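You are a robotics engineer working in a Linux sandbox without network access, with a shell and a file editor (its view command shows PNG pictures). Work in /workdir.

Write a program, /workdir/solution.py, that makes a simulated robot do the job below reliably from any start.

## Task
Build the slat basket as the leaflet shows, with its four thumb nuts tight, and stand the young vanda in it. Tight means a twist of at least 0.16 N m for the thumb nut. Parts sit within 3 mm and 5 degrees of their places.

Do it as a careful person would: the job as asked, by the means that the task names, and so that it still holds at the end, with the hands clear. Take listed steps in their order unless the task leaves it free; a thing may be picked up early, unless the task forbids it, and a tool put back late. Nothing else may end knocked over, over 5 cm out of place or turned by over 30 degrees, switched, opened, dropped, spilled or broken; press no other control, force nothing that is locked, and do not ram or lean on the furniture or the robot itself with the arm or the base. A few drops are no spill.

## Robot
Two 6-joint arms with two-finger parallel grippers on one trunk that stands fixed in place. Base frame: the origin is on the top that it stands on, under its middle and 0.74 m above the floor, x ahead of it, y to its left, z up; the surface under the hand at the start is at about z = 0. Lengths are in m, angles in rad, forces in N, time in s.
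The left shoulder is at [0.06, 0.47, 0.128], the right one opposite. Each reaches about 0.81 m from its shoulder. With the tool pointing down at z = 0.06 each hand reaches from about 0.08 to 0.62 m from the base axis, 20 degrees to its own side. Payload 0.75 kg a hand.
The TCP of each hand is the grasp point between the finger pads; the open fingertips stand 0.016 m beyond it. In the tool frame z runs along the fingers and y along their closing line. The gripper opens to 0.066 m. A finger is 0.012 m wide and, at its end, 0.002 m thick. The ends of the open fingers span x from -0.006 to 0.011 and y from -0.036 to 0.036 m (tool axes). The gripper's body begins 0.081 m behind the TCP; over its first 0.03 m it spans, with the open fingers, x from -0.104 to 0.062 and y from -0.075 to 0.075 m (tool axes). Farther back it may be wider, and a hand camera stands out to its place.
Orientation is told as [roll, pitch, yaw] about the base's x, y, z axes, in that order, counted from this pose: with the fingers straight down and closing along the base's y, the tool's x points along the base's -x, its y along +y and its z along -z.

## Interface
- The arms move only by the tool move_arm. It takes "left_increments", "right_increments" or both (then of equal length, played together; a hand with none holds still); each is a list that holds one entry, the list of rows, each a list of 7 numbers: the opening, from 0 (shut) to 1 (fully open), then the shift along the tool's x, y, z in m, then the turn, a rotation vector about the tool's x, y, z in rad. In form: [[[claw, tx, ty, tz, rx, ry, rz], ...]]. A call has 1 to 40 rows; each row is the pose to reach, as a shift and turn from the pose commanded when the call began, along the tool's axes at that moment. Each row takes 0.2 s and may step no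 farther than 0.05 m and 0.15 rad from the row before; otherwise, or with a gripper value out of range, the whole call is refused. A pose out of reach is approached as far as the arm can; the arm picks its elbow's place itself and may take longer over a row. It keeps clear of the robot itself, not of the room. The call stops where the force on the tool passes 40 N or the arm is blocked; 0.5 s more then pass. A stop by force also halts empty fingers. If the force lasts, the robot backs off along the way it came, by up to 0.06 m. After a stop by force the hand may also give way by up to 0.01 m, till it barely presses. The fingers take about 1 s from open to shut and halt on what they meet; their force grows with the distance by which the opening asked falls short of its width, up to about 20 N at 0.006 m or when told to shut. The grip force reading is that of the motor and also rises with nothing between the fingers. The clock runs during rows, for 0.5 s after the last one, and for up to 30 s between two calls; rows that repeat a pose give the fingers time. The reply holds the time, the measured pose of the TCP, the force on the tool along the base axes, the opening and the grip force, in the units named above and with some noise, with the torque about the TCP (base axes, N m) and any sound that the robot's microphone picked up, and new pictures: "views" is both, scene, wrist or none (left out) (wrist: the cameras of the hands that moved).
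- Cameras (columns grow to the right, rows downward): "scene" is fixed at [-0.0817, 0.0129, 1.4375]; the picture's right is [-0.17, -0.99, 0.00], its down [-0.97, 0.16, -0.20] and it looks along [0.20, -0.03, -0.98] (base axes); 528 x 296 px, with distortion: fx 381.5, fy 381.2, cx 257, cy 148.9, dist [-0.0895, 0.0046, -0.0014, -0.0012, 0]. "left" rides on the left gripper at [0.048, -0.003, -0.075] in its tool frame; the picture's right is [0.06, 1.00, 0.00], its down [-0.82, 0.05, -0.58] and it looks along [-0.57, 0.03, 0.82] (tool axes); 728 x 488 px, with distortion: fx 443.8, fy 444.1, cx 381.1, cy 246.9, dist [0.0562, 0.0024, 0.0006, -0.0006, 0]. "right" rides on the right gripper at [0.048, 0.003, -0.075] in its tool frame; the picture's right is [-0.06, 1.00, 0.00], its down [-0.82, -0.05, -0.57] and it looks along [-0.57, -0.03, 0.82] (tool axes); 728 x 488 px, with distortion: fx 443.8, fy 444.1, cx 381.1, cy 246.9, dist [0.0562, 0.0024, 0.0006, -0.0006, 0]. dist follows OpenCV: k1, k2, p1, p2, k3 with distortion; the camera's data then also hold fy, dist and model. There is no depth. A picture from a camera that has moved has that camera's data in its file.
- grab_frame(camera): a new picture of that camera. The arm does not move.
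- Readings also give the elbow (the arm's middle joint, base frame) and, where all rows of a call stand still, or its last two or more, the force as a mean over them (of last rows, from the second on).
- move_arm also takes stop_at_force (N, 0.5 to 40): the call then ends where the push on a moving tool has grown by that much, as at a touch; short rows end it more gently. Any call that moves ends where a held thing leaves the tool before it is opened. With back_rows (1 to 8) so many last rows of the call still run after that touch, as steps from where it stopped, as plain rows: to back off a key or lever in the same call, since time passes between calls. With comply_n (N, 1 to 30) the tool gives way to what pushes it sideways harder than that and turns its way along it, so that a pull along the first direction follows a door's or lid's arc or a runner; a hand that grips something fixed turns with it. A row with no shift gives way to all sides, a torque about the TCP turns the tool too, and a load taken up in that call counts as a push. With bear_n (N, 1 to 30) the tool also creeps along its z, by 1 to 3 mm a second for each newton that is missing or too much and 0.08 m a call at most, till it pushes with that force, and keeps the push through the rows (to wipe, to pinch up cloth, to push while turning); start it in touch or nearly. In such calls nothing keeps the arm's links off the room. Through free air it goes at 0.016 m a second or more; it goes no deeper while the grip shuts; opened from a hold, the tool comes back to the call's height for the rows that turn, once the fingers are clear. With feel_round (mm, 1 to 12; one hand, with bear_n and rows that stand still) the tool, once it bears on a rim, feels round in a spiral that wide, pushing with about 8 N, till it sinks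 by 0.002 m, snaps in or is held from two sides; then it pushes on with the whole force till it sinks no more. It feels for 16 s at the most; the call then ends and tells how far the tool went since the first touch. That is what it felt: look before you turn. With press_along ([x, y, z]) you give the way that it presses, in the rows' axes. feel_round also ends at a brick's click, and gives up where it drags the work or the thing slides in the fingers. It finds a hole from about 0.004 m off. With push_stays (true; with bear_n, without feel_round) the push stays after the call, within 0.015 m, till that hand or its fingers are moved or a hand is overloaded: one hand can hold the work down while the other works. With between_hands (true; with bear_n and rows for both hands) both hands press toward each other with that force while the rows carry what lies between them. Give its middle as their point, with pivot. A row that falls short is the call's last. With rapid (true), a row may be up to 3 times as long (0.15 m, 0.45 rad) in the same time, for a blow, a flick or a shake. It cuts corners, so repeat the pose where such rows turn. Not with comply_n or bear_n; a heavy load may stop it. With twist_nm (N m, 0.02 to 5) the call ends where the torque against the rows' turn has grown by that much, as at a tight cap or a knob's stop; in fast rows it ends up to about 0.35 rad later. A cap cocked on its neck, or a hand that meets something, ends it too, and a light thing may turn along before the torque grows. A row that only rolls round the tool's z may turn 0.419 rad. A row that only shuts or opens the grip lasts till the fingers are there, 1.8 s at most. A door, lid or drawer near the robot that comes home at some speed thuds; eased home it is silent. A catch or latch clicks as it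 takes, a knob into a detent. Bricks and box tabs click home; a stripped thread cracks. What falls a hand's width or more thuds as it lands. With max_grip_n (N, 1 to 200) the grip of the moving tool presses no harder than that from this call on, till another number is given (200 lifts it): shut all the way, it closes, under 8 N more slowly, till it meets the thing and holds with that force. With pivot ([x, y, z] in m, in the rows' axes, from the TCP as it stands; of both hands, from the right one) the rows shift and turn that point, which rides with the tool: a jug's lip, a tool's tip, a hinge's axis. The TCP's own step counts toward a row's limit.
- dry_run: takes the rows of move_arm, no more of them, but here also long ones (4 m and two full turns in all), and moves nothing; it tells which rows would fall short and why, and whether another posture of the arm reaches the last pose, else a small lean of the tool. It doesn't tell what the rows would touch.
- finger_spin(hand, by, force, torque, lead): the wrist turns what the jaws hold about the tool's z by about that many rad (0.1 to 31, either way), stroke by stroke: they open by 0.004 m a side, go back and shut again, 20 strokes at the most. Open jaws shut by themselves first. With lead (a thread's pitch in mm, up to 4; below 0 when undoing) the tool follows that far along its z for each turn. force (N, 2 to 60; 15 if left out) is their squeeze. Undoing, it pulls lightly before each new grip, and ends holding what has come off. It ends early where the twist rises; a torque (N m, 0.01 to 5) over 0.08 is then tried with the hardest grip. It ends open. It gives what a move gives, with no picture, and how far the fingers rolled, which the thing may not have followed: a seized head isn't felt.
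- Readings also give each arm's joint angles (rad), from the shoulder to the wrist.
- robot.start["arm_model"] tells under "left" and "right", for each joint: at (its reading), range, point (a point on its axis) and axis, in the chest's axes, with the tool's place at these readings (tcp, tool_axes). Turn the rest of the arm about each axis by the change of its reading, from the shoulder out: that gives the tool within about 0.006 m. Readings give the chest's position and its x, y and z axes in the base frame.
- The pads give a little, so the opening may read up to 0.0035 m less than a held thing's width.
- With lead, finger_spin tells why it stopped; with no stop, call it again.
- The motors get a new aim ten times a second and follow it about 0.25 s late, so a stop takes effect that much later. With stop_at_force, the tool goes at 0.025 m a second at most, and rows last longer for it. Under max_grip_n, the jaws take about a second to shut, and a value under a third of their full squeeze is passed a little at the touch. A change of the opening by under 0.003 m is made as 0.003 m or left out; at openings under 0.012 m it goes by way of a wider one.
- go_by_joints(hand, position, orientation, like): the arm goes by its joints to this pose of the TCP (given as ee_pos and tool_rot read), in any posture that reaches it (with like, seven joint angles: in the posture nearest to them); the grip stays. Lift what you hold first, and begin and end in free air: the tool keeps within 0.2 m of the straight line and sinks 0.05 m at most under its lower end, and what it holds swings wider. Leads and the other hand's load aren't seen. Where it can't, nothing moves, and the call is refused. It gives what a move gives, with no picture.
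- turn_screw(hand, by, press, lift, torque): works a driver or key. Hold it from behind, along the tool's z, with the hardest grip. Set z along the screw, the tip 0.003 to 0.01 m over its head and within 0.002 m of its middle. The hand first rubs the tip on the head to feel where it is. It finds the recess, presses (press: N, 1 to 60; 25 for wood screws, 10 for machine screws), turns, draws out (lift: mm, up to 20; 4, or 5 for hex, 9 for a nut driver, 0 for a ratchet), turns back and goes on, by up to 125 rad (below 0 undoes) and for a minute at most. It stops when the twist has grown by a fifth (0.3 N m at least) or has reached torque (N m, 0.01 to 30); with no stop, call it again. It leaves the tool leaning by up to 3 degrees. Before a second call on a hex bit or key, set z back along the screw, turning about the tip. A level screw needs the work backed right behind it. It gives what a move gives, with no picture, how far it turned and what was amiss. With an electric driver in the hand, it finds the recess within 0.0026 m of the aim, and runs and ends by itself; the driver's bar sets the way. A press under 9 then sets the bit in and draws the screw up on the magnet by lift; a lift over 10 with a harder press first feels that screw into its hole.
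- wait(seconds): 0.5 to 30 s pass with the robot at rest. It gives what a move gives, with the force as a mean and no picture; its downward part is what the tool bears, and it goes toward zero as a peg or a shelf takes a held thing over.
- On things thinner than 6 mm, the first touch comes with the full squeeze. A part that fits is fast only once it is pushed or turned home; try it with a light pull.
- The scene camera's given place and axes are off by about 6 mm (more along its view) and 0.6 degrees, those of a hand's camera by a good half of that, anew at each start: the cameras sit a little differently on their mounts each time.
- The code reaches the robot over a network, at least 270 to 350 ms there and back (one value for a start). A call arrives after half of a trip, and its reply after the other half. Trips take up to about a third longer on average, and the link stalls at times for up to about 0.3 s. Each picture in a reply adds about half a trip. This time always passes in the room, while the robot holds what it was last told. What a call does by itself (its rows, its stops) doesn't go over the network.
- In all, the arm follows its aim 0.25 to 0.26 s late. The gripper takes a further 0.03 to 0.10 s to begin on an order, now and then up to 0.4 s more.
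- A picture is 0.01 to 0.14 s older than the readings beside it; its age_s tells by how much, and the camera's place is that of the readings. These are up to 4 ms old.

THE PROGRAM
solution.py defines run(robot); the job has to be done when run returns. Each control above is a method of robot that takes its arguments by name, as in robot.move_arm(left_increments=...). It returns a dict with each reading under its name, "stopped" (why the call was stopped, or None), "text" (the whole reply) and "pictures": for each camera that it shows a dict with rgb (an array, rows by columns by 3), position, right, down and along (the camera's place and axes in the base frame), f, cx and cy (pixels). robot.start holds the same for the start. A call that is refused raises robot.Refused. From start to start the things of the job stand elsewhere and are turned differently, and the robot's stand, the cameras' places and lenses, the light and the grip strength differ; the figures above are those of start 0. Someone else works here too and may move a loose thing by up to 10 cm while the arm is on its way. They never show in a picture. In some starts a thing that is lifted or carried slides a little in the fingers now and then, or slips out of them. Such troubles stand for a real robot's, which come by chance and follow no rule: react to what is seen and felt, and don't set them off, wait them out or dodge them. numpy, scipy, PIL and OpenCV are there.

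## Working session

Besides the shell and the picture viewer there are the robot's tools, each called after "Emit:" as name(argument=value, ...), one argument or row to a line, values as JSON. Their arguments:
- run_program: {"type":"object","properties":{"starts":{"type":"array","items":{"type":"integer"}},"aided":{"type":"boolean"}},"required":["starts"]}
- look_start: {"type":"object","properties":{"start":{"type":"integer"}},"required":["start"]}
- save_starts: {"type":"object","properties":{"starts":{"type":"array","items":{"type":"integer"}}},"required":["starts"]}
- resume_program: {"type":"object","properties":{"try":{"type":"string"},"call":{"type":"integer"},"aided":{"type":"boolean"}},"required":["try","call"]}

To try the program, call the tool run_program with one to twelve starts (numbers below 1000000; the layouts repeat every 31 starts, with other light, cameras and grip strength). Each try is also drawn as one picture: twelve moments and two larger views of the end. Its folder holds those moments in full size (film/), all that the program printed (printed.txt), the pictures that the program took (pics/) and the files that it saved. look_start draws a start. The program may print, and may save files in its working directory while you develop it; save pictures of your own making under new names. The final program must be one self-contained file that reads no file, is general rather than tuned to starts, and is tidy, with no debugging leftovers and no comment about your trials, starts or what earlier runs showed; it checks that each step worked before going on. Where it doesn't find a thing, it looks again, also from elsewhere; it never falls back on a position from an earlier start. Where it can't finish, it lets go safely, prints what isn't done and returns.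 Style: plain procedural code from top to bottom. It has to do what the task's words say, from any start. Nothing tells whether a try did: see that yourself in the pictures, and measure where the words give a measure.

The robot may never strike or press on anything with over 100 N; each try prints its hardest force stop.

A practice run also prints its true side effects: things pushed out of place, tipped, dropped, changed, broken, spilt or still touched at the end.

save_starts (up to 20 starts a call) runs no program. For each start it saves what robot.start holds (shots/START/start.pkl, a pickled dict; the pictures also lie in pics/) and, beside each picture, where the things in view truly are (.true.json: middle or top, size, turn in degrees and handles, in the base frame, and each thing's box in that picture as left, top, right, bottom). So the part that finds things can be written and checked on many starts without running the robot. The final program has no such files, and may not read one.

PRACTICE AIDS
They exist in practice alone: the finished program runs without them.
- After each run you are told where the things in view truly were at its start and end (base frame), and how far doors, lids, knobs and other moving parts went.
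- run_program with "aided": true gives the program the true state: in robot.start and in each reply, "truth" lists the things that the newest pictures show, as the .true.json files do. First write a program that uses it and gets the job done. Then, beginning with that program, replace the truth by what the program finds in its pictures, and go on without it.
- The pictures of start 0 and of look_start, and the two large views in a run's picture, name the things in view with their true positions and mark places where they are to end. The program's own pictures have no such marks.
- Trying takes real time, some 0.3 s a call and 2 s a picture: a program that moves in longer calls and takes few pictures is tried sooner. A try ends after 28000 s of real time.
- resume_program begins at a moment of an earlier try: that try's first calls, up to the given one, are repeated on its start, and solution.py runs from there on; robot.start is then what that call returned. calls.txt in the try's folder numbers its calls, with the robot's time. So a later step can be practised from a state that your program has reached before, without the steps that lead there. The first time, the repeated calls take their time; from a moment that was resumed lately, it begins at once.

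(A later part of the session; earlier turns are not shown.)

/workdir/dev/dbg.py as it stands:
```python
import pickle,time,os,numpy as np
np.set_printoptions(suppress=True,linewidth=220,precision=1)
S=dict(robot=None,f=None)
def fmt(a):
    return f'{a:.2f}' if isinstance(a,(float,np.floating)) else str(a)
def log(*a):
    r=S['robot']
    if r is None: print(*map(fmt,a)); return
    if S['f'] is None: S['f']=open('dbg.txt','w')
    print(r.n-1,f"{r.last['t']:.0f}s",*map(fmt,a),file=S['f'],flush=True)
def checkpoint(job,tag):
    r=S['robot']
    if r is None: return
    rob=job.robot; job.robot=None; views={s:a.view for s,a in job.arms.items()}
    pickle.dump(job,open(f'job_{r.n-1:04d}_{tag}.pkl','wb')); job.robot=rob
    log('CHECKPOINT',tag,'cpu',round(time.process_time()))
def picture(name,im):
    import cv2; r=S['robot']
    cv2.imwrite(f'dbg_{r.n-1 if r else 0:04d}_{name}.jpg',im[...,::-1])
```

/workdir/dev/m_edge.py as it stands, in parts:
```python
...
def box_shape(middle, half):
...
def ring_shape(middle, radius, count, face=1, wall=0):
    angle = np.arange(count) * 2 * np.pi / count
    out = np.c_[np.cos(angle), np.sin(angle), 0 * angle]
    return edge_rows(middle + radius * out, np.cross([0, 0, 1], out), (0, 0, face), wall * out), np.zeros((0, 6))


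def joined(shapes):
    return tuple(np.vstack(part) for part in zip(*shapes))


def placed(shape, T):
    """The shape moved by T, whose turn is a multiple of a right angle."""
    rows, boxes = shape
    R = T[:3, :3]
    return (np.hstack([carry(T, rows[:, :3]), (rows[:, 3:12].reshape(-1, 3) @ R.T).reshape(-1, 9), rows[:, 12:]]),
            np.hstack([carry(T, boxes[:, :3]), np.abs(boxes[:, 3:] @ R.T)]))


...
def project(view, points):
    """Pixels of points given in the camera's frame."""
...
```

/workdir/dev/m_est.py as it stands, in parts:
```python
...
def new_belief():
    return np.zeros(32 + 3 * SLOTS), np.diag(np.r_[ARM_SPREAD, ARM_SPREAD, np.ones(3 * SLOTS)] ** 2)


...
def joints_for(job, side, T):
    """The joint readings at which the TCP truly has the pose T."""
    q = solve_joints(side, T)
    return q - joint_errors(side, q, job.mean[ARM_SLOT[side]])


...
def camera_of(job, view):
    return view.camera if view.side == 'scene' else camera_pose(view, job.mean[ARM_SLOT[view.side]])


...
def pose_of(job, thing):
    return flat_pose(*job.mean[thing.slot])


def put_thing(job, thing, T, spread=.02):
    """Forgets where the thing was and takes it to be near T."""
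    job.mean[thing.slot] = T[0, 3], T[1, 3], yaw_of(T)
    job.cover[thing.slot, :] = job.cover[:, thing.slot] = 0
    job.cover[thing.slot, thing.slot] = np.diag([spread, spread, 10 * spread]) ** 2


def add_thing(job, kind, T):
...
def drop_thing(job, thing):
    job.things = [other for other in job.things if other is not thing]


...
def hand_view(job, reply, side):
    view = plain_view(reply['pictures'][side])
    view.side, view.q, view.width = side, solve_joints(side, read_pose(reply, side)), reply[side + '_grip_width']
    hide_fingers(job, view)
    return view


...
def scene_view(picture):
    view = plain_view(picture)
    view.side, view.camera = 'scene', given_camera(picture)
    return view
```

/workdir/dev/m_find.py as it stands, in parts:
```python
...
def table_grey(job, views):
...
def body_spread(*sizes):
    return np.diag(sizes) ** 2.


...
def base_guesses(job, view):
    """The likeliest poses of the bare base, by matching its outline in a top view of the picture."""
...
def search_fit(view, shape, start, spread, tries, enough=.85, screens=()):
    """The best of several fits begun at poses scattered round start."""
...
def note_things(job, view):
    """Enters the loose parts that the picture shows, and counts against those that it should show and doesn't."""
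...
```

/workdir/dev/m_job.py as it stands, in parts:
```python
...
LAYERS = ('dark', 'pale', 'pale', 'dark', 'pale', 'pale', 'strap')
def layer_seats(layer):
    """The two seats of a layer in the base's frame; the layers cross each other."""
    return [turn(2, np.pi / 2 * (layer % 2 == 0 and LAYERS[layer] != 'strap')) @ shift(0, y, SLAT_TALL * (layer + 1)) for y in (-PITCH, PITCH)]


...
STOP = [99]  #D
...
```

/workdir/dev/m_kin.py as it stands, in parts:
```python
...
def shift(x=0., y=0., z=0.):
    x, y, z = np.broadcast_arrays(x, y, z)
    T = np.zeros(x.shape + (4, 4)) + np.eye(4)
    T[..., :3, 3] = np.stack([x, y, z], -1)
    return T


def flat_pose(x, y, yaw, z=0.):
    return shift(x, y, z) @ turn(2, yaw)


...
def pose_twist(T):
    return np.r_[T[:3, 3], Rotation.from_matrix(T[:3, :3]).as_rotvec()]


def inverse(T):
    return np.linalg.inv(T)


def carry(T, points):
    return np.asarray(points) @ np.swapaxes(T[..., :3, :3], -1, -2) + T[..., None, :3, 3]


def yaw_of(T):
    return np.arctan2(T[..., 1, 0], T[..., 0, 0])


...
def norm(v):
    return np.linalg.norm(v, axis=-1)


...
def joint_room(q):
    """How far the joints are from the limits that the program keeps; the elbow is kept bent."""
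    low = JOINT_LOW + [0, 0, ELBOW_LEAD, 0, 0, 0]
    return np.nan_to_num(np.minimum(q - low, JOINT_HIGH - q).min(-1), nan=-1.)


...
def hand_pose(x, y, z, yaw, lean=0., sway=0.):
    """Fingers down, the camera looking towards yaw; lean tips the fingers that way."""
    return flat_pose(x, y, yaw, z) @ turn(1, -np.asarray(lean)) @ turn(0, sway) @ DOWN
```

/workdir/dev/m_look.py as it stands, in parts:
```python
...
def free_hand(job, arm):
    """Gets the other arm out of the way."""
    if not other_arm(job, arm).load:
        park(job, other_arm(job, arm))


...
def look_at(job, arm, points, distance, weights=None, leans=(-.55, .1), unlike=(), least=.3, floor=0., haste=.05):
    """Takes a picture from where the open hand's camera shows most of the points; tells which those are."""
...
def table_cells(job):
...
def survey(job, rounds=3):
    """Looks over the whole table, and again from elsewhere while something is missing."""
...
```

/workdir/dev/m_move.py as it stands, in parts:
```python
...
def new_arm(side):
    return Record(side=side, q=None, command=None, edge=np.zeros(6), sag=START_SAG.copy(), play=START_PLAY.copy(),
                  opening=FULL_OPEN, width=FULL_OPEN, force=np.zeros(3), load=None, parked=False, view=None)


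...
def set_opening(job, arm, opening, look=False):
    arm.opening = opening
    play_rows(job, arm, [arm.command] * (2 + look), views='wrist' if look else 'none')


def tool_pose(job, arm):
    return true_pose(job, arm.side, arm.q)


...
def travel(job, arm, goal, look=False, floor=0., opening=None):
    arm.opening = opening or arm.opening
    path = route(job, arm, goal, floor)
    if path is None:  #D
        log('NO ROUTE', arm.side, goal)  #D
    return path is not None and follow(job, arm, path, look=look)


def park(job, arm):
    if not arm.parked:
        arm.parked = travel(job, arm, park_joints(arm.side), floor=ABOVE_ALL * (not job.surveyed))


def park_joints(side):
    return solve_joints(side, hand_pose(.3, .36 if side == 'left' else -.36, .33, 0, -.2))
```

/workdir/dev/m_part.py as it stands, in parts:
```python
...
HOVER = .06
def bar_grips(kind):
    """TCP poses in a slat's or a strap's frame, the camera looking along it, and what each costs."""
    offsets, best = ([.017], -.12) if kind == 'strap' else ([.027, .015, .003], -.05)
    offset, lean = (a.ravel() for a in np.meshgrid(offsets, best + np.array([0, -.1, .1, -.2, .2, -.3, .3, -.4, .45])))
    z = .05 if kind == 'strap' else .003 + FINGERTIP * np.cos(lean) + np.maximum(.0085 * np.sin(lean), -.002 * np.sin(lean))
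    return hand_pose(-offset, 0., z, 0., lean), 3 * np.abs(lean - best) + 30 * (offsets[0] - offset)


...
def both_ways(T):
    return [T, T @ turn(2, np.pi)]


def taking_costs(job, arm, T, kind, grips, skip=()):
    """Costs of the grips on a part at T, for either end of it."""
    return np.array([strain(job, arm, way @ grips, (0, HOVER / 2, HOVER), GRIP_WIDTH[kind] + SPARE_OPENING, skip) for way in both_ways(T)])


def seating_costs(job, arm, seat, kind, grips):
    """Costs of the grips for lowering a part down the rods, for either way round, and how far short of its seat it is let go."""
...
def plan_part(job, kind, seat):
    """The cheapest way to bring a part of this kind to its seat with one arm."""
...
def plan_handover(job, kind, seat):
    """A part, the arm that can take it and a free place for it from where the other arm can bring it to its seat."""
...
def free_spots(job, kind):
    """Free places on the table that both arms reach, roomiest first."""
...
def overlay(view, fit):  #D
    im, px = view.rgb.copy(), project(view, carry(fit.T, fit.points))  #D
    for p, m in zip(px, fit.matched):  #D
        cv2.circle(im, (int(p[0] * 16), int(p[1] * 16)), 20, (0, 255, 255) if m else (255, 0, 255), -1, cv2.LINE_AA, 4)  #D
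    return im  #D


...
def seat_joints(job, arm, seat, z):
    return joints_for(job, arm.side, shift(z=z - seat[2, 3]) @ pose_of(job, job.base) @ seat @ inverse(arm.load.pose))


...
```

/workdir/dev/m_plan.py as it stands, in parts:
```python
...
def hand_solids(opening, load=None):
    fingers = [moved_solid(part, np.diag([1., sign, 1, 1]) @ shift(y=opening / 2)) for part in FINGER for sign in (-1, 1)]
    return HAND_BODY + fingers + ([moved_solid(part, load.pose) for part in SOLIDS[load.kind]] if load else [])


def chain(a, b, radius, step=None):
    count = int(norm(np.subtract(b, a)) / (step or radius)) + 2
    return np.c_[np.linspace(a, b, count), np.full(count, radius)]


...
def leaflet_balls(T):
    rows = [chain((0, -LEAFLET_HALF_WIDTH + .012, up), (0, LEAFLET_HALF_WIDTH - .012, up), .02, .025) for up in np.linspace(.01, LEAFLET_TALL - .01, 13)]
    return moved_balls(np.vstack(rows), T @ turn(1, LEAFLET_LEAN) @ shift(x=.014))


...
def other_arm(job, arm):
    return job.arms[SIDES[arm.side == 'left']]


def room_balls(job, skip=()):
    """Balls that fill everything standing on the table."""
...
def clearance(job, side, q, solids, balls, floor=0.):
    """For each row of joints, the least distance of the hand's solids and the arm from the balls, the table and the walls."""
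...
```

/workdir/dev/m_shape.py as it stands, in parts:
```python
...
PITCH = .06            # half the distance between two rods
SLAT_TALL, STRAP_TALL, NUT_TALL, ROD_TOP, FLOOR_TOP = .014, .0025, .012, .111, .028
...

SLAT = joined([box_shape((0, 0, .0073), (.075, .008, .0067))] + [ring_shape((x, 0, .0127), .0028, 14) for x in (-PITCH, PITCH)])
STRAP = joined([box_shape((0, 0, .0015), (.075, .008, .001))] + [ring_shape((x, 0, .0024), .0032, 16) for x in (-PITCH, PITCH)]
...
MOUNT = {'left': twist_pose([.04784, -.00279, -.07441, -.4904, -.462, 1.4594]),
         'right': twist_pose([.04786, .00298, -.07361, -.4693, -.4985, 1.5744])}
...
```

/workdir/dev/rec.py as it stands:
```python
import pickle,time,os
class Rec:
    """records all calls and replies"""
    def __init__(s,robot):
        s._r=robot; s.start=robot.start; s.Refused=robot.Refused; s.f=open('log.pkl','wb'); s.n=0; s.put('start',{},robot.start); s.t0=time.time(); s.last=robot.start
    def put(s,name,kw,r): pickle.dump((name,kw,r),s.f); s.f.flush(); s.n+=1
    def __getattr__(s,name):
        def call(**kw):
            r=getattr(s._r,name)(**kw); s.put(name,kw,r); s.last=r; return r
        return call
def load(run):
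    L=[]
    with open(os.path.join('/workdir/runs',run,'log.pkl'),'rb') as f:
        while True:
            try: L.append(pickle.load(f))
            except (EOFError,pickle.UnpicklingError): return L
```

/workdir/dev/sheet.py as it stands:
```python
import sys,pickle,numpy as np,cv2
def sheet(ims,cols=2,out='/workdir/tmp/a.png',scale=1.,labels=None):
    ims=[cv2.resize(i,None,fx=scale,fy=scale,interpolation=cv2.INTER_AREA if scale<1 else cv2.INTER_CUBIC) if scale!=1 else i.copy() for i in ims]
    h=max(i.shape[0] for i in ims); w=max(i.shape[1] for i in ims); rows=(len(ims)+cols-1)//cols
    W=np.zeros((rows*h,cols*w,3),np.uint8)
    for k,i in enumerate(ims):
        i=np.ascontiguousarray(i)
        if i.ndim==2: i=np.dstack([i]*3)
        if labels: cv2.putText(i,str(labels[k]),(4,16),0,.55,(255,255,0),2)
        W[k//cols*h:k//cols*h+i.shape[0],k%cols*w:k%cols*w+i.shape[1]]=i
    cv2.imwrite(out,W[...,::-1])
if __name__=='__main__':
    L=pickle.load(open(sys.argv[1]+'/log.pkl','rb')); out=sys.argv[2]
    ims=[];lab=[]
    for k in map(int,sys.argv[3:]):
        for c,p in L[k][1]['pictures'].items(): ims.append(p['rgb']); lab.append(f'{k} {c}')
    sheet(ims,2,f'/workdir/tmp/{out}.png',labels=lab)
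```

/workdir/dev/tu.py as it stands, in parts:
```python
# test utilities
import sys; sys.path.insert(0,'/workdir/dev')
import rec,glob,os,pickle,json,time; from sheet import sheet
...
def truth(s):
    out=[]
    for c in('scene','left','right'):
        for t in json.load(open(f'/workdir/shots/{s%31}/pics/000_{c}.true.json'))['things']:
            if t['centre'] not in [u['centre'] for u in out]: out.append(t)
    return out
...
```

```bash
cd /workdir; sed -i "s/s.put(name,kw,r); s.last=r; return r/s.put(name,kw,r); s.last=r if 't' in r else s.last; return r/" dev/rec.py
cat > solution.py <<'E'
import sys,traceback; sys.path.insert(0,'/workdir/dev')
import m_job,dbg
from rec import Rec
def run(robot):
    robot=Rec(robot); dbg.S['robot']=robot
    m_job.STOP[0]=2
    try: m_job.run(robot)
    except Exception:
        dbg.log(traceback.format_exc()); print('EXC',traceback.format_exc()[-200:])
E
cat > tmp/mock.py <<'E'
# offline smoke test: perfect kinematics, perception stubbed from truth
import sys; sys.path.insert(0,'/workdir/dev')
import m_job,m_part,m_look,m_move,m_find; from m_job import *; from tu import *
def mkjob(s):
    job,V=pickle.load(open(f'/workdir/tmp/cal{s}.pkl','rb')); job.dice=np.random.default_rng(0); job.surveyed=True
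    tv=[t for t in truth(s) if 'vanda' in t['name']][0]; add_thing(job,'vanda',flat_pose(*tv['centre'][:2],np.radians(tv['yaw'])))
    for W in V:
        for v in W[:6]: note_things(job,v)
    job.arms={sd:new_arm(sd) for sd in SIDES}; job.open_view={}
    for k,(sd,a) in enumerate(job.arms.items()): a.q=park_joints(sd); a.command=a.q+a.sag; a.view=job.open_view[sd]=V[k][0]; a.parked=True
    return job
def fake_rows(job,arm,commands,**o):
    arm.command=commands[-1]; arm.q=arm.command-arm.sag-arm.edge*arm.play; arm.parked=False; job.t+=.2*len(commands)+.9; return {'stopped':None}
m_move.play_rows=fake_rows
if __name__=='__main__':
  for s in map(int,sys.argv[1:]):
    job=mkjob(s); job.t=0; t0=time.time()
    cells=table_cells(job); m_look.note_things=lambda *a:[]; m_look.missing=lambda j:[]; survey(job); print('survey t',job.t,time.time()-t0)
    out=[]
    while len(job.placed)<14:
        n=len(job.placed); kind=LAYERS[n//2]; seat=layer_seats(n//2)[n%2]; t0=time.time()
        p=plan_part(job,kind,seat)
        if p is None:
            p=plan_handover(job,kind,seat)
            if p is None: out.append('FAIL'); break
            put_thing(job,p.thing,p.spot); out.append(f'H{p.cost:.1f}({time.time()-t0:.0f}s)'); continue
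        arm=p.arm; free_hand(job,arm); ok=travel(job,arm,joints_for(job,arm.side,shift(z=HOVER)@pose_of(job,p.thing)@p.end@p.grip),opening=FULL_OPEN)
        drop_thing(job,p.thing); arm.load=Record(kind=kind,pose=inverse(p.grip)); arm.opening=0; arm.width=.016
        q=seat_joints(job,arm,p.seat,ROD_TOP); q[1]-=.028; ok2=travel(job,arm,q); arm.load=None; job.placed.append((kind,seat))
        ok3=look_at(job,arm,carry(pose_of(job,job.base),BASE[0][::12,:3]),.27,haste=.12) is not None
        out.append(f"{arm.side[0]}{p.cost:.1f}/{-p.grip[0,3]*1000:.0f}/{p.grip[0,2]:.2f}/{p.drop*1000:.0f}{'' if ok and ok2 and ok3 else (ok,ok2,ok3)}")
    print(s,*out,'t',round(job.t))
E
time python3 tmp/mock.py 0 3 5 13 9
```

```text
survey 9 [('pale', [6, 3, 7, 5, 5, 6, 5, 6]), ('dark', [6, 5, 5, 2]), ('strap', [5, 6]), ('nut', [4, 5, 5, 6]), ('vanda', [0])]
survey t 52.400000000000006 0.4315619468688965
0 l2.2/15/-0.25/4 r1.4/27/-0.05/12 r0.6/27/-0.05/4 l1.1/27/-0.05/4 l0.8/27/0.05/0 r0.0/27/-0.05/0 r0.0/27/-0.05/0 l1.3/3/-0.05/0 l0.8/27/0.05/0 r0.1/27/-0.05/0 l1.6/27/0.25/0 H1.7(1s) l1.0/27/-0.05/0 r1.4/17/0.32/0 l0.5/17/-0.12/0 t 265
survey 10 [('pale', [6, 3, 4, 7, 8, 3, 6, 5]), ('dark', [6, 5, 6, 6]), ('strap', [6, 1, 5]), ('nut', [4, 4, 2, 5]), ('vanda', [0])]
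survey t 50.70000000000001 0.4312093257904053
3 l1.8/27/-0.15/8 l1.8/27/-0.15/8 l1.1/27/-0.05/4 l1.1/27/-0.05/4 l1.0/27/-0.05/0 r0.9/27/0.15/0 r0.8/27/0.15/0 H0.0(0s) l1.0/27/-0.05/0 l2.7/27/-0.25/0 H0.4(1s) l1.0/27/-0.05/0 FAIL t 192
survey 10 [('pale', [6, 2, 4, 5, 5, 6, 5, 5]), ('dark', [7, 6, 3, 6]), ('strap', [6, 2]), ('nut', [6, 5, 6, 4]), ('vanda', [0])]
survey t 61.6 0.4347505569458008
5 r1.8/27/-0.15/8 l1.8/27/0.15/8 r1.1/27/-0.05/4 r1.1/27/-0.05/4 r0.5/27/-0.05/0 l0.6/27/0.15/0 r1.8/3/-0.25/0 l1.0/27/-0.05/0 r0.7/27/-0.05/0 l0.6/27/0.15/0 r2.0/15/-0.05/0 l0.6/27/0.15/0 H0.0(0s) r1.0/17/-0.12/0 FAIL t 272
survey 9 [('pale', [6, 5, 5, 8, 4, 4, 5, 2]), ('dark', [6, 7, 4, 1]), ('strap', [6, 3]), ('nut', [5, 4, 4, 3]), ('vanda', [0])]
survey t 39.0 0.3733820915222168
13 l1.8/27/-0.15/8 l1.8/27/-0.15/8 l1.1/27/-0.05/4 l1.1/27/-0.05/4 l0.5/27/-0.05/0 l0.7/27/-0.05/0 l1.6/15/0.05/0 l1.6/27/0.25/0 l1.0/27/-0.05/0 l1.0/27/-0.05/0 l3.0/27/0.39/0 FAIL t 201
survey 10 [('pale', [7, 6, 3, 5, 5, 4, 5, 5]), ('dark', [7, 6, 2, 3]), ('strap', [4, 3]), ('nut', [5, 4, 4, 5]), ('vanda', [0])]
survey t 50.3 0.36346435546875
9 r1.8/27/-0.15/8 l1.9/27/0.15/8 r1.1/27/-0.05/4 r1.1/27/-0.05/4 r0.5/27/-0.05/0 r0.5/27/-0.05/0 r1.9/27/0.25/0 l0.6/27/0.15/0 r1.3/27/-0.05/0 l0.7/27/0.15/0 H0.0(0s) r1.0/27/-0.05/0 l1.0/27/0.05/0 r0.5/17/-0.12/0 l1.1/17/-0.41/0 t 243
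real	0m32.369s
user	0m37.295s
sys	0m0.936s
```

Emit:
run_program(
  starts=[0],
)

```text
start 0: the program ran to its end; ended at 207 s after 60 calls; force stops 0; side effects: none; picture: runs/009_start0/film.png
truly, at the start (base frame, m): dark slat middle [0.456, -0.209, 0.007], turned -1.0 degrees; dark slat middle [0.429, -0.162, 0.007], turned -1.0 degrees; pale slat middle [0.45, 0.315, 0.007], turned 154.0 degrees; pale slat middle [0.275, 0.216, 0.007], turned 0.0 degrees; pale slat middle [0.337, -0.1, 0.007], turned -16.0 degrees; pale slat middle [0.263, -0.154, 0.007], turned -1.0 degrees; dark slat middle [0.447, 0.196, 0.007], turned -7.0 degrees; dark slat middle [0.221, 0.398, 0.007], turned -175.0 degrees; pale slat middle [0.107, 0.175, 0.007], turned 157.0 degrees; pale slat middle [0.23, -0.295, 0.007], turned 178.0 degrees; pale slat middle [0.214, -0.197, 0.007], turned -3.0 degrees; pale slat middle [0.24, 0.256, 0.007], turned 1.0 degrees; hanger strap middle [0.288, 0.316, 0.03], turned -8.0 degrees; hanger strap middle [0.262, -0.249, 0.03], turned 175.0 degrees; young vanda middle [0.295, -0.412, 0.1], turned -68.0 degrees; thumb nut middle [0.375, 0.144, 0.006], turned -80.0 degrees
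truly, at the end (base frame, m): dark slat middle [0.293, 0.026, 0.021], turned -89.0 degrees; dark slat middle [0.429, -0.162, 0.007], turned -1.0 degrees; pale slat middle [0.45, 0.315, 0.007], turned 154.0 degrees; pale slat middle [0.275, 0.216, 0.007], turned 0.0 degrees; pale slat middle [0.337, -0.1, 0.007], turned -16.0 degrees; pale slat middle [0.263, -0.154, 0.007], turned -1.0 degrees; dark slat middle [0.413, 0.027, 0.021], turned -90.0 degrees; dark slat middle [0.221, 0.398, 0.007], turned -175.0 degrees; pale slat middle [0.107, 0.175, 0.007], turned 157.0 degrees; pale slat middle [0.23, -0.295, 0.007], turned 178.0 degrees; pale slat middle [0.214, -0.197, 0.007], turned -3.0 degrees; pale slat middle [0.24, 0.256, 0.007], turned 1.0 degrees; hanger strap middle [0.288, 0.316, 0.03], turned -8.0 degrees; hanger strap middle [0.262, -0.249, 0.03], turned 175.0 degrees; young vanda middle [0.295, -0.412, 0.1], turned -68.0 degrees; thumb nut middle [0.375, 0.144, 0.006], turned -80.0 degrees
```

```bash
cd /workdir; cat runs/009_start0/dbg.txt
```

```text
5 9s leaflet [193.  -0.] base [358.  23.]
6 13s base look left (1090, np.float64(0.91))
7 20s base look left (948, np.float64(0.87))
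9 31s base look left (1104, np.float64(0.94))
11 41s base look right (1121, np.float64(0.97))
12 46s base look right (1078, np.float64(0.92))
13 51s base look right (1000, np.float64(0.84))
13 51s base [352.5  29.5  -2.8] [ 0.3 -0.4  0.  -0.2  0.2 -1.7] [-0.9 -0.1 -0.7  2.3  1.  -2.7]
17 66s forget pale 9 1 False [ 293.9 -465. ]
25 100s vanda (array([ 299., -413.]), np.float64(118.00000000000001))
26 106s vanda (array([ 291., -404.]), np.float64(118.00000000000001))
27 110s vanda (array([ 291., -405.]), np.float64(119.0))
27 110s survey 9 [('pale', [3, 5, 2, 3, 4, 4, 3, 3]), ('dark', [3, 2, 4, 2]), ('strap', [5, 4]), ('nut', [3, 2, 1, 1]), ('vanda', [0])]
27 110s CHECKPOINT p0 cpu 9
27 110s PLAN dark 0 left 18 2.19 grip [-15.   0.  19.] lean -0.25 drop 4.00
29 124s take left dark 18 True [-0.1 -0.   0.5]
32 130s lowered [ 0.8 -0.4 -1.2]
33 131s gripped 15.10
34 134s held (57, np.float64(0.98), array([ 0.1,  0.2, -0.2, -1.1, 10.7, -1.8]), array([ 3. ,  0.3,  0.3, 19.3,  9.6,  1. ]))
36 146s held (57, np.float64(1.0), array([ 0.6,  0. ,  0.4, -0.1, 20.6, -0.1]), array([ 3. ,  0.3,  0.3, 19.3,  9.4,  1. ]))
36 146s basket fit (283, np.float64(0.99), array([-0.6,  0. ,  0.1, -8.1,  3.7,  2.2]))
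36 146s   aim [-0.   0.2 -0.4  0.2] [0.2 0.9]
37 148s held (56, np.float64(0.98), array([ -0.2,  -0. ,  -0.9,   0. , -36.8,   1.4]), array([ 3. ,  0.3,  0.3, 19.3,  9.9,  1. ]))
37 148s engage -4.06 [ 0.4 -0.5 -0.1 -0.5] [-6.   8.4 -0.3]
38 152s seated 2.57 [-0.2 -0. ] [ 1.2 -2.1  3.5]
41 158s basket fit (873, np.float64(0.92), array([-0.1, -1.1,  0.2, -3.6,  4.4, -8.7]))
41 158s verify (139, np.float64(0.92), array([  0.5,  -0.7,  -1.2, -28.8, -16.5,   2.3])) base [352.2  28.2  -8.8]
41 158s CHECKPOINT p1 cpu 10
41 158s PLAN dark 1 right 7 1.42 grip [-27.    0.   19.1] lean -0.05 drop 12.00
43 171s take right dark 7 True [-0.4 -0.5  0.1]
46 176s lowered [-0.1 -1.  -1.5]
47 178s gripped 15.10
48 180s held (68, np.float64(1.0), array([ -0.2,  -0.2,   0.4,   1.2,   4.3, -11. ]), array([ 3. ,  0.3,  0.3, 19.3,  7. ,  0.7]))
49 185s held (76, np.float64(0.99), array([ 0.7,  0.1, -2.4, -0.5, 57. ,  3.5]), array([ 3. ,  0.3,  0.3, 19.3,  6.4,  0.7]))
49 185s basket fit (227, np.float64(1.0), array([ 0.6, -0.1, -0.2, -9.1,  1.9, -2.4]))
49 185s   aim [-0.8  0.8 -1.4  0.6] [0.  3.3]
50 187s     change [-11.  -34.1  62.7  21.2 -58.   -4.5] got [-12.  -26.1  61.6  23.3 -59.5  -5.1]
50 187s   aim [0.2 0.3 0.3 0.2] [0.4 1.1]
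51 189s held (74, np.float64(0.99), array([ 0.5,  0. ,  0.1, -0.2, -6.7, -0.1]), array([ 3. ,  0.3,  0.3, 19.3,  6.5,  0.7]))
51 189s engage -2.19 [0.1 0.6 0.3 0.6] [1.  3.1 4.3]
53 192s held (76, np.float64(1.0), array([ 0.4, -0. ,  0.1, -0. ,  3.1,  0.6]), array([ 3. ,  0.3,  0.3, 19.3,  6.3,  0.7]))
53 192s basket fit (225, np.float64(1.0), array([ 0.1, -1.1,  0.1, -8.7,  0.7,  6.8]))
53 192s   aim [-0.6  1.1  0.   1.1] [-0.2  0.2]
54 194s     change [ 0.  -0.   0.  -4.   3.6 -5. ] got [-0.  -1.5  1.3 -1.  10.2 -7.4]
54 194s   aim [-1.3 -1.3 -1.5 -1.3] [-0.   0.8]
55 195s     change [ 0.   0.   0.  -2.9 -8.   2.4] got [-0.1  0.2 -1.2 -1.8 -7.4  0.3]
55 195s   aim [-0.1  0.2 -0.3  0.2] [-0.3  0.4]
56 197s held (76, np.float64(0.99), array([ 0.2,  0. , -0.1, -0.2, -5.6, -0.2]), array([ 3. ,  0.3,  0.3, 19.3,  6.5,  0.7]))
56 197s engage -5.42 [0.5 1.6 0.3 1.6] [-2.8 -6.8 -0.4]
57 201s seated 5.97 [0.5 1.1] [1.2 1.8 2.3]
60 207s basket fit (898, np.float64(0.88), array([ 0.1, -1.6, -0.3, -6.5, -2.1, 10.1]))
60 207s verify (150, np.float64(0.95), array([ -0. ,  -0.5,  -0.5, -18.3,   9.5,   5.1])) base [352.9  26.7   6.9]
60 207s CHECKPOINT p2 cpu 11
```

```bash
cd /workdir; cat > dev/ds.py <<'E'
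# sheet of debug pictures: ds.py run out pattern...
import sys,glob,cv2; sys.path.insert(0,'/workdir/dev')
from sheet import sheet
fs=[f for p in sys.argv[3:] for f in sorted(glob.glob(f'/workdir/runs/{sys.argv[1]}/dbg_*{p}*.jpg'))]
ims=[cv2.imread(f)[...,::-1].copy() for f in fs]
sheet(ims,2 if len(ims)<=4 else 3,f'/workdir/tmp/{sys.argv[2]}.png',labels=[f.split('dbg_')[1][:-4] for f in fs],scale=1 if len(ims)<=4 else .7)
E
python3 dev/ds.py 009_start0 a 36_held 36_basket 37_held 49_held 49_basket 60_verify
```

```text
(no output)
```

View /workdir/tmp/a.png

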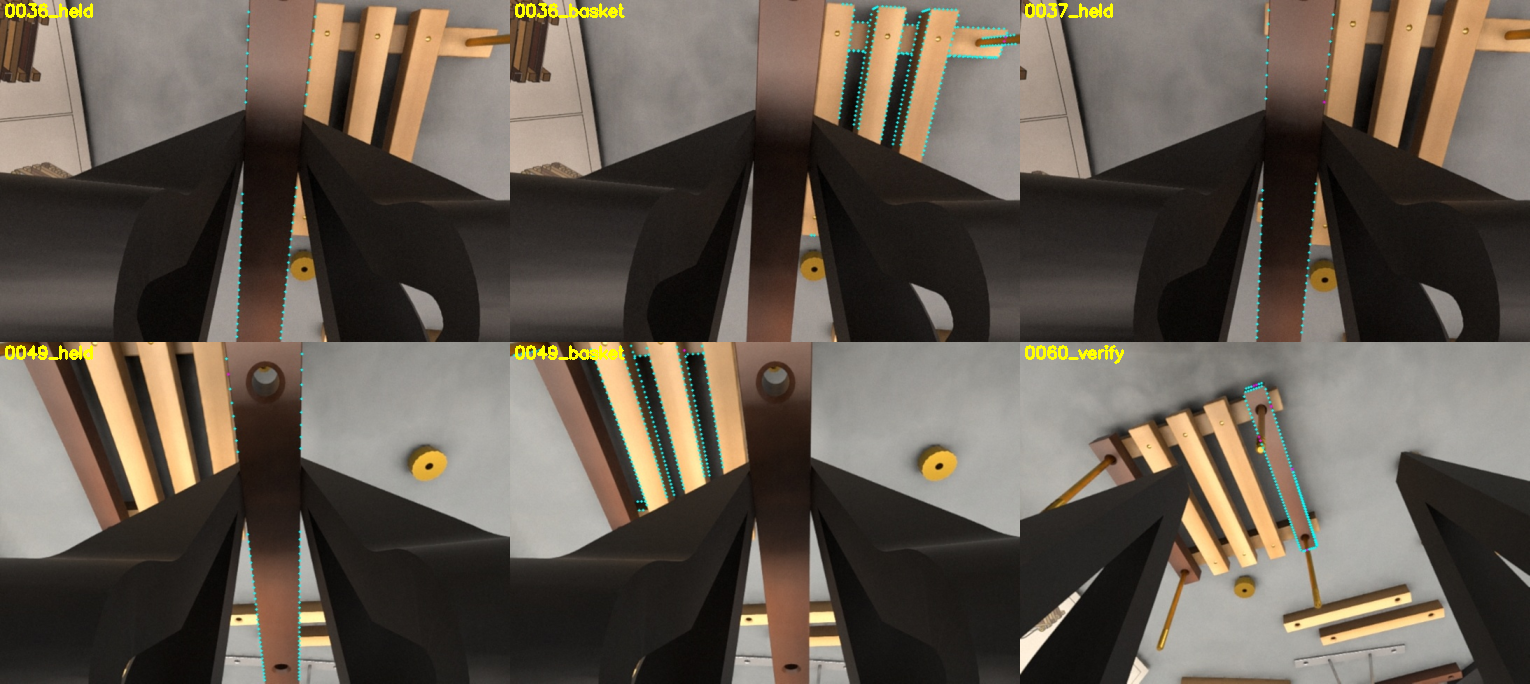

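```bash
cd /workdir; python3 - <<'E'
s=open('dev/m_shape.py').read()
s=s.replace("SLAT = joined([box_shape((0, 0, .0073), (.075, .008, .0067))] + [ring_shape((x, 0, .0127), .0028, 14) for x in (-PITCH, PITCH)])",
"""SLAT = (joined([box_shape((0, 0, .0073), (.075, .008, .0067))]
               + [ring_shape((x, 0, z), r, 16) for x in (-PITCH, PITCH) for z, r in ((.0127, .0028), (SLAT_TALL, .0042))])[0],
        np.array([[0, 0, .0066, .075, .008, .0062]]))""")
open('dev/m_shape.py','w').write(s)
E
cat > tmp/t9.py <<'E'
import sys; sys.path.insert(0,'dev')
from m_job import *; from tu import *
L=rec.load('009_start0'); job=pickle.load(open(glob.glob('runs/009_start0/job_*p2.pkl')[0],'rb')); ims=[]
for k in (48,49,51,56):
    v=hand_view(job,L[k][2],'right'); T=inverse(MOUNT['right'])@inverse(hand_pose(-.027,0,.019,0,-.05))
    f=search_fit(v,SLAT,T,body_spread(.003,.001,.002,.02,.04,.015),14,.88); print(f.count,f.support,pose_twist(inverse(T)@f.T)*1000,np.sqrt(np.diag(f.spread))*1000)
    im=overlay(v,f); ims+= [cv2.resize(im[0:120,320:440],None,fx=3,fy=3,interpolation=cv2.INTER_CUBIC),cv2.resize(im[368:488,330:450],None,fx=3,fy=3,interpolation=cv2.INTER_CUBIC)]
sheet(ims,4,'tmp/a.png',scale=1)
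sys.path.insert(0,'tmp'); from mock import mkjob
for s,n in ((3,12),(5,13),(13,11)):
    job=mkjob(s); job.placed=[(LAYERS[k//2],layer_seats(k//2)[k%2]) for k in range(n)]; kind=LAYERS[n//2]; seat=layer_seats(n//2)[n%2]; G,_=bar_grips(kind)
    for arm in job.arms.values():
        print(s,arm.side,'seat',np.isfinite(seating_costs(job,arm,seat,kind,G)[0]).sum(1),[(t.seen,int(np.isfinite(taking_costs(job,arm,pose_of(job,t),kind,G,[t])).sum())) for t in job.things if t.kind==kind])
    print(len(free_spots(job,kind)))
E
python3 tmp/t9.py
```

```text
117 0.8461538461538461 [ 0.61  1.51  5.44 16.82  7.01 -8.21] [ 0.1   0.23  0.19 17.21  2.81  0.59]
138 0.8115942028985508 [ 0.11  1.4   3.08  0.39 58.67 -4.53] [ 0.11  0.22  0.19 16.7   2.69  0.54]
137 0.8540145985401459 [ 0.27  1.43  2.94  2.06 52.13 -4.99] [ 0.11  0.22  0.19 16.75  2.78  0.55]
138 0.8405797101449275 [ 0.27  1.41  2.9  -0.47 49.72 -4.38] [ 0.1   0.22  0.19 16.81  2.79  0.55]
3 left seat [5 5] [(6, 17), (1, 6), (5, 0)]
3 right seat [2 3] [(6, 0), (1, 0), (5, 18)]
80
5 left seat [2 3] [(6, 18), (2, 0)]
5 right seat [4 5] [(6, 0), (2, 0)]
80
13 left seat [27 27] [(6, 35), (5, 54), (6, 47), (8, 1), (4, 28), (5, 39), (4, 0), (2, 50)]
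13 right seat [0 0] [(6, 35), (5, 54), (6, 54), (8, 36), (4, 0), (5, 0), (4, 0), (2, 0)]
80
```

View /workdir/tmp/a.png

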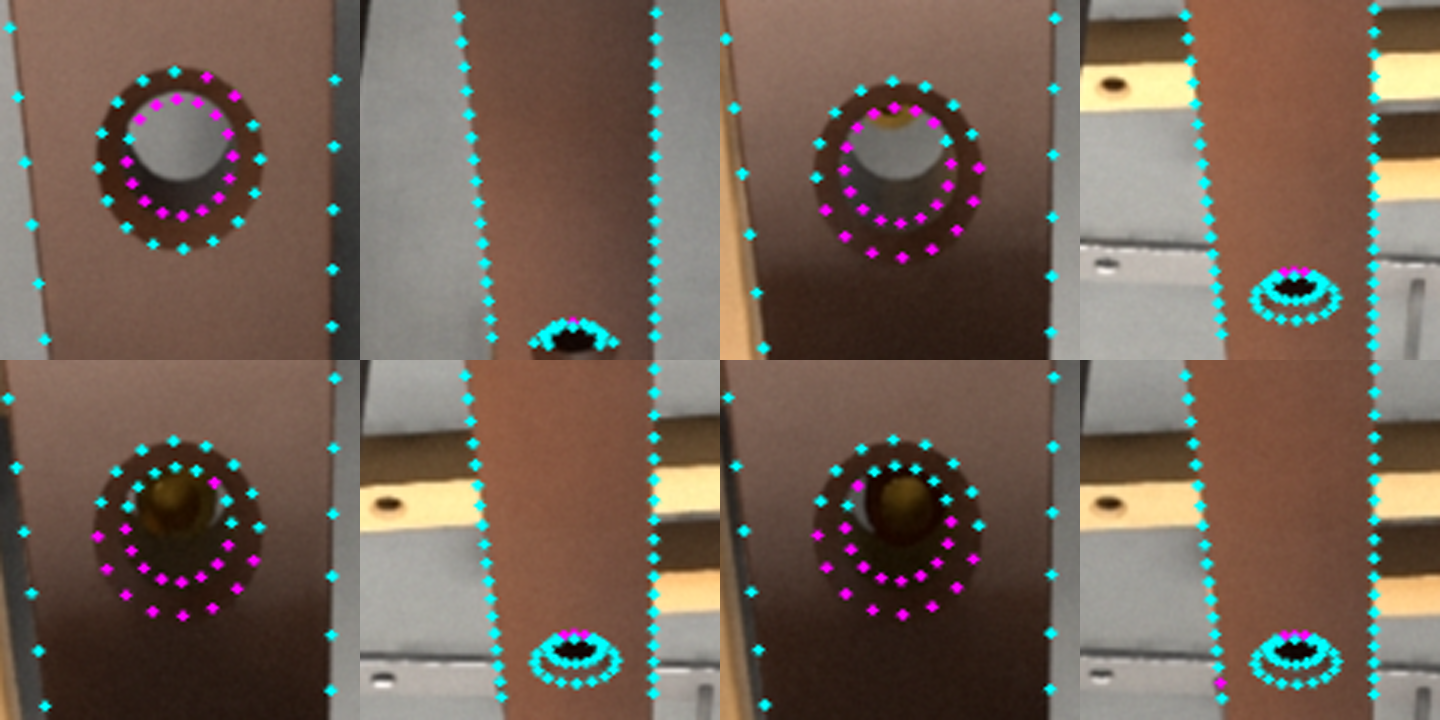

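```bash
cd /workdir; sed -i 's/((.0127, .0028), (SLAT_TALL, .0042))/((.0127, .003), (SLAT_TALL, .0043))/' dev/m_shape.py; cat > tmp/t10.py <<'E'
import sys; sys.path.insert(0,'dev')
from m_job import *; from tu import *
# every truth part of the 31 layouts: can some arm take it?
bad=0
for s in range(31):
    st=pickle.load(open(f'shots/{s}/start.pkl','rb')); job=Record(grey={},things=[],names=0,placed=[]); job.mean,job.cover=new_belief()
    v=scene_view(st['pictures']['scene']); job.grey['scene']=table_grey(job,[v]); T=base_guesses(job,v)[0]; job.room=flat_pose(*T[:2,3],0); job.base=add_thing(job,'base',job.room)
    job.leaflet_balls=leaflet_balls(job.room@shift(x=.193)); job.arms={sd:new_arm(sd) for sd in SIDES}
    for t in truth(s):
        k=[k for k in KIT if k in t['name']][0]; add_thing(job,k,flat_pose(*t['centre'][:2],np.radians(t['yaw'])))
    for th in job.things:
        if th.kind in('pale','dark','strap'):
            G,_=bar_grips(th.kind); P=pose_of(job,th)
            n=[int(np.isfinite(taking_costs(job,a,P,th.kind,G,[th])).sum()) for a in job.arms.values()]
            if max(n)<3:
                a=job.arms['left' if P[1,3]>0 else 'right']; W=np.vstack([w@G for w in both_ways(P)]); q=joints_for(job,a.side,shift(z=np.array([0,.03,.06]))[:,None]@W); r=joint_room(q).min(0); k=np.argmax(r)
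                va=[norm((pose_of(job,o)-P)[:2,3]) for o in job.things if o.kind=='vanda']
                print(s,th.kind,P[:2,3]*1000,round(np.degrees(yaw_of(P))),n,'dist',round(norm(P[:2,3]-SHOULDER[a.side][:2])*1000),'room',r.max().round(2),(r>.06).sum(),q[0,k],'gap',clearance(job,a.side,q[0,k],hand_solids(.029),room_balls(job,[th]),-.01)*1000,'vanda',np.array(va)*1000)
E
python3 tmp/t10.py
```

```text
0 strap [ 262. -249.] 175 [0, 1] dist 299 room 0.78 18 [0.76 0.05 2.16 0.19 1.08 0.75] gap [-0.32] vanda [166.31]
1 dark [487.  45.] -91 [0, 0] dist 602 room 0.4 18 [-0.64  0.77  1.13 -0.38  1.03  1.11] gap [-1.8] vanda [438.]
2 dark [477. -18.] -89 [0, 0] dist 615 room 0.37 12 [ 0.69  0.8   1.07  0.36  1.04 -1.04] gap [-15.53] vanda [361.84]
2 pale [ 451. -338.] -76 [0, 0] dist 413 room 0.76 54 [ 0.07  0.41  1.79  0.45  1.07 -1.99] gap [-22.96] vanda [92.7]
5 strap [ 176. -419.] 86 [0, 0] dist 127 room 0.36 18 [ 0.83 -0.37  2.63 -0.22  1.15  2.59] gap [-12.45] vanda [241.21]
6 pale [536. 377.] -141 [0, 0] dist 485 room 0.67 54 [-0.27  0.5   1.58  0.15  0.98 -1.03] gap [-23.35] vanda [741.15]
7 pale [510. -40.] -95 [0, 0] dist 622 room 0.35 11 [ 0.64  0.82  1.03  0.35  1.04 -0.99] gap [-22.99] vanda [413.4]
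10 pale [500. -22.] -81 [1, 0] dist 628 room 0.24 4 [ 0.65  0.93  0.82  0.37  1.22 -1.18] gap [-9.53] vanda [353.24]
12 strap [ 512. -323.] 172 [0, 2] dist 475 room 0.75 18 [ 0.35  0.41  1.6  -0.04  1.05  0.51] gap [-7.78] vanda [101.77]
13 pale [268. 412.] 1 [0, 0] dist 216 room 0.72 40 [-0.19  0.12  2.28 -0.1   1.19 -0.15] gap [-2.21] vanda [674.95]
14 dark [500.  61.] 99 [0, 0] dist 601 room 0.45 19 [-0.62  0.72  1.22 -0.35  0.94  0.96] gap [-8.78] vanda [335.26]
15 strap [ 334. -367.] 2 [0, 0] dist 293 room 0.79 16 [0.33 0.06 2.15 0.07 1.14 0.26] gap [-10.06] vanda [103.02]
17 dark [ 515. -241.] 171 [0, 1] dist 509 room 0.65 52 [ 0.54  0.52  1.55 -0.12  0.97  0.76] gap [1.84] vanda [132.7]
17 dark [495. 104.] -90 [0, 0] dist 568 room 0.5 33 [-0.54  0.67  1.32 -0.41  0.98  1.23] gap [-8.54] vanda [476.19]
17 dark [604. 294.] 163 [0, 0] dist 572 room 0.55 16 [-0.32  0.62  1.38  0.01  0.89 -0.02] gap [-10.29] vanda [665.2]
17 strap [115. 332.] -117 [0, 0] dist 149 room 0.45 18 [-1.49 -0.2   2.55  0.28  1.26  0.41] gap [-1.93] vanda [825.]
18 pale [587. 347.] 171 [0, 0] dist 541 room 0.59 21 [-0.24  0.58  1.44  0.01  0.98 -0.09] gap [-7.24] vanda [644.17]
18 strap [ 338. -305.] 89 [0, 0] dist 323 room 0.79 18 [ 0.6   0.12  2.07 -0.2   1.09 -0.84] gap [-30.6] vanda [136.19]
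19 pale [483.  29.] -110 [0, 0] dist 611 room 0.23 6 [-0.64  0.94  0.81 -0.4   1.3   1.37] gap [-1.07] vanda [445.58]
20 pale [456.  63.] 89 [1, 0] dist 568 room 0.53 33 [-0.65  0.64  1.36 -0.4   0.93  1.15] gap [-9.07] vanda [449.14]
21 dark [ 557. -222.] -3 [0, 0] dist 555 room 0.57 36 [ 0.54  0.6   1.41 -0.17  0.93  0.68] gap [-23.11] vanda [112.16]
21 pale [ 411. -376.] -176 [0, 1] dist 363 room 0.8 32 [0.25 0.31 1.92 0.05 1.16 0.16] gap [-16.85] vanda [101.61]
23 pale [483.  47.] 80 [0, 0] dist 598 room 0.36 18 [-0.63  0.81  1.06 -0.4   1.12  1.26] gap [-2.76] vanda [354.19]
24 dark [ 556. -312.] 2 [0, 0] dist 521 room 0.64 42 [ 0.34  0.52  1.54 -0.06  0.94  0.34] gap [-13.13] vanda [99.01]
26 pale [480. -86.] -80 [0, 1] dist 569 room 0.46 34 [ 0.57  0.71  1.23  0.42  1.07 -1.36] gap [-5.57] vanda [302.42]
26 pale [98. 22.] 113 [0, 0] dist 450 room 0.74 52 [-1.5   0.43  1.7  -0.02  1.06 -0.32] gap [-19.59] vanda [597.28]
27 strap [192. 384.] 102 [2, 0] dist 158 room 0.49 18 [-0.84 -0.16  2.51  0.26  1.26  0.38] gap [9.85] vanda [820.87]
28 dark [ 343. -388.] 0 [0, 0] dist 295 room 0.79 40 [0.24 0.19 2.11 0.07 1.09 0.21] gap [-0.97] vanda [142.69]
28 pale [   6. -115.] 27 [0, 1] dist 359 room 0.83 54 [1.54 0.34 1.92 0.43 1.14 0.84] gap [-15.88] vanda [525.88]
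30 dark [392.  34.] 93 [0, 0] dist 548 room 0.58 40 [-0.83  0.59  1.43 -0.2   0.94  0.79] gap [1.03] vanda [325.96]
30 strap [179. 367.] -110 [0, 0] dist 157 room 0.44 18 [-1.1  -0.29  2.56  0.27  1.11 -2.47] gap [-5.95] vanda [709.58]
```

```bash
cd /workdir; cat >> dev/dbg.py <<'E'
def resume(robot,run,call):
    """loads the checkpoint of that call"""
    import glob; from rec import Rec
    robot=Rec(robot); robot.n=call+1; S['robot']=robot
    job=pickle.load(open(glob.glob(f'/workdir/runs/{run}/job_{call:04d}_*.pkl')[0],'rb')); job.robot=robot
    return job
E
cat > solution.py <<'E'
import sys,traceback; sys.path.insert(0,'/workdir/dev')
import dbg
from m_job import *
def run(robot):
    job=dbg.resume(robot,'009_start0',27); V=[]
    L,R=job.arms['left'],job.arms['right']
    def snap(tag,arm): V.append((tag,arm.view,camera_of(job,arm.view),tool_pose(job,other_arm(job,arm)))); log(tag)
    try:
        van=[t for t in job.things if t.kind=='vanda'][0]; P=[]
        for k in range(4):
            if look_at(job,R,carry(pose_of(job,van),BALLS['vanda'][:,:3]),.3,leans=(.5,1.1),unlike=P,haste=0.01) is not None: P.append(tool_pose(job,R)); snap('vanda',R)
        park(job,R)
        for tag,pts in (('foot',chain((.06,.47,0),(.06,.47,.2),.01)[:,:3]),('mast',chain((0,0,0),(0,0,.2),.01)[:,:3]),('leaflet',chain((.55,.24,0),(.66,.24,.25),.01)[:,:3])):
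            P=[]
            for k in range(2):
                if look_at(job,L,pts,.3,leans=(.3,1.),unlike=P,haste=0.01) is not None: P.append(tool_pose(job,L)); snap(tag,L)
        park(job,L)
        travel(job,R,joints_for(job,'right',hand_pose(.25,-.16,.33,np.pi/2,.85)))
        for yaw,o in ((0,.066),(0,.029),(-np.pi/4,.029),(-np.pi/2,.029),(np.pi/2,.029)):
            travel(job,L,joints_for(job,'left',hand_pose(.25,.13,.27,yaw)),opening=o); set_opening(job,R,FULL_OPEN,True); snap('hand',R)
    except Exception:
        dbg.log(traceback.format_exc()); print('EXC',traceback.format_exc()[-200:])
    import pickle; job.robot=None; pickle.dump((job,V),open('views.pkl','wb'))
E
```

```text
(no output)
```

Emit:
resume_program(
  try="009_start0",
  call=27,
)

```text
start 0: the program ran to its end; ended at 214 s after 24 calls; force stops 0; side effects: none; picture: runs/010_start0/film.png
truly, at the start (base frame, m): dark slat middle [0.456, -0.209, 0.007], turned -1.0 degrees; dark slat middle [0.429, -0.162, 0.007], turned -1.0 degrees; pale slat middle [0.45, 0.315, 0.007], turned 154.0 degrees; pale slat middle [0.275, 0.216, 0.007], turned 0.0 degrees; pale slat middle [0.337, -0.1, 0.007], turned -16.0 degrees; pale slat middle [0.263, -0.154, 0.007], turned -1.0 degrees; dark slat middle [0.447, 0.196, 0.007], turned -7.0 degrees; dark slat middle [0.221, 0.398, 0.007], turned -175.0 degrees; pale slat middle [0.107, 0.175, 0.007], turned 157.0 degrees; pale slat middle [0.23, -0.295, 0.007], turned 178.0 degrees; pale slat middle [0.214, -0.197, 0.007], turned -3.0 degrees; pale slat middle [0.24, 0.256, 0.007], turned 1.0 degrees; hanger strap middle [0.288, 0.316, 0.03], turned -8.0 degrees; hanger strap middle [0.262, -0.249, 0.03],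 turned 175.0 degrees; young vanda middle [0.295, -0.412, 0.1], turned -68.0 degrees; thumb nut middle [0.375, 0.144, 0.006], turned -80.0 degrees
truly, at the end (base frame, m): dark slat middle [0.456, -0.209, 0.007], turned -1.0 degrees; dark slat middle [0.429, -0.162, 0.007], turned -1.0 degrees; pale slat middle [0.45, 0.315, 0.007], turned 154.0 degrees; pale slat middle [0.275, 0.216, 0.007], turned 0.0 degrees; pale slat middle [0.337, -0.1, 0.007], turned -16.0 degrees; pale slat middle [0.263, -0.154, 0.007], turned -1.0 degrees; dark slat middle [0.447, 0.196, 0.007], turned -7.0 degrees; dark slat middle [0.221, 0.398, 0.007], turned -175.0 degrees; pale slat middle [0.107, 0.175, 0.007], turned 157.0 degrees; pale slat middle [0.23, -0.295, 0.007], turned 178.0 degrees; pale slat middle [0.214, -0.197, 0.007], turned -3.0 degrees; pale slat middle [0.24, 0.256, 0.007], turned 1.0 degrees; hanger strap middle [0.288, 0.316, 0.03], turned -8.0 degrees; hanger strap middle [0.262, -0.249, 0.03], turned 175.0 degrees; young vanda middle [0.295, -0.412, 0.1], turned -68.0 degrees; thumb nut middle [0.503, -0.073, 0.006], turned 143.0 degrees
```

```bash
cd /workdir; cat > tmp/t11.py <<'E'
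import sys; sys.path.insert(0,'dev')
from m_job import *; from tu import *
job,V=pickle.load(open('runs/010_start0/views.pkl','rb')); print([v[0] for v in V])
def circles(im,v,cam,B):
    p=carry(inverse(cam),B[:,:3]); px=project(v,p)
    for u,z,r in zip(px,p[:,2],B[:,3]):
        if z>.03 and abs(u).max()<2000: cv2.circle(im,(int(u[0]),int(u[1])),int(444*r/z),(255,0,255),1,cv2.LINE_AA)
ims=[]
for tag,v,cam,T in V:
    if tag=='hand':
        im=cv2.LUT(v.rgb,(255*(np.arange(256)/255)**.6).astype(np.uint8))
        for pl,c in hand_solids(.029 if ims else .066):
            for i in range(8):
                for j in (i^1,i^2,i^4):
                    if j>i: cv2.polylines(im,[project(v,carry(inverse(cam)@T,np.linspace(c[i],c[j],6))).astype(np.int32)],False,(0,255,255),1,cv2.LINE_AA)
        ims.append(im)
sheet(ims[1:],2,'tmp/a.png',scale=1)
ims=[]
for tag,v,cam,T in V:
    if tag!='hand':
        im=v.rgb.copy()
        if tag!='vanda': circles(im,v,cam,np.vstack([FIXTURES]) if tag!='leaflet' else job.leaflet_balls[job.leaflet_balls[:,1]>.2])
        ims.append(im)
sheet(ims,3,'tmp/b.png',scale=.7)
E
python3 tmp/t11.py
```

```text
['vanda', 'vanda', 'vanda', 'vanda', 'foot', 'foot', 'mast', 'mast', 'leaflet', 'leaflet', 'hand', 'hand', 'hand', 'hand', 'hand']
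```

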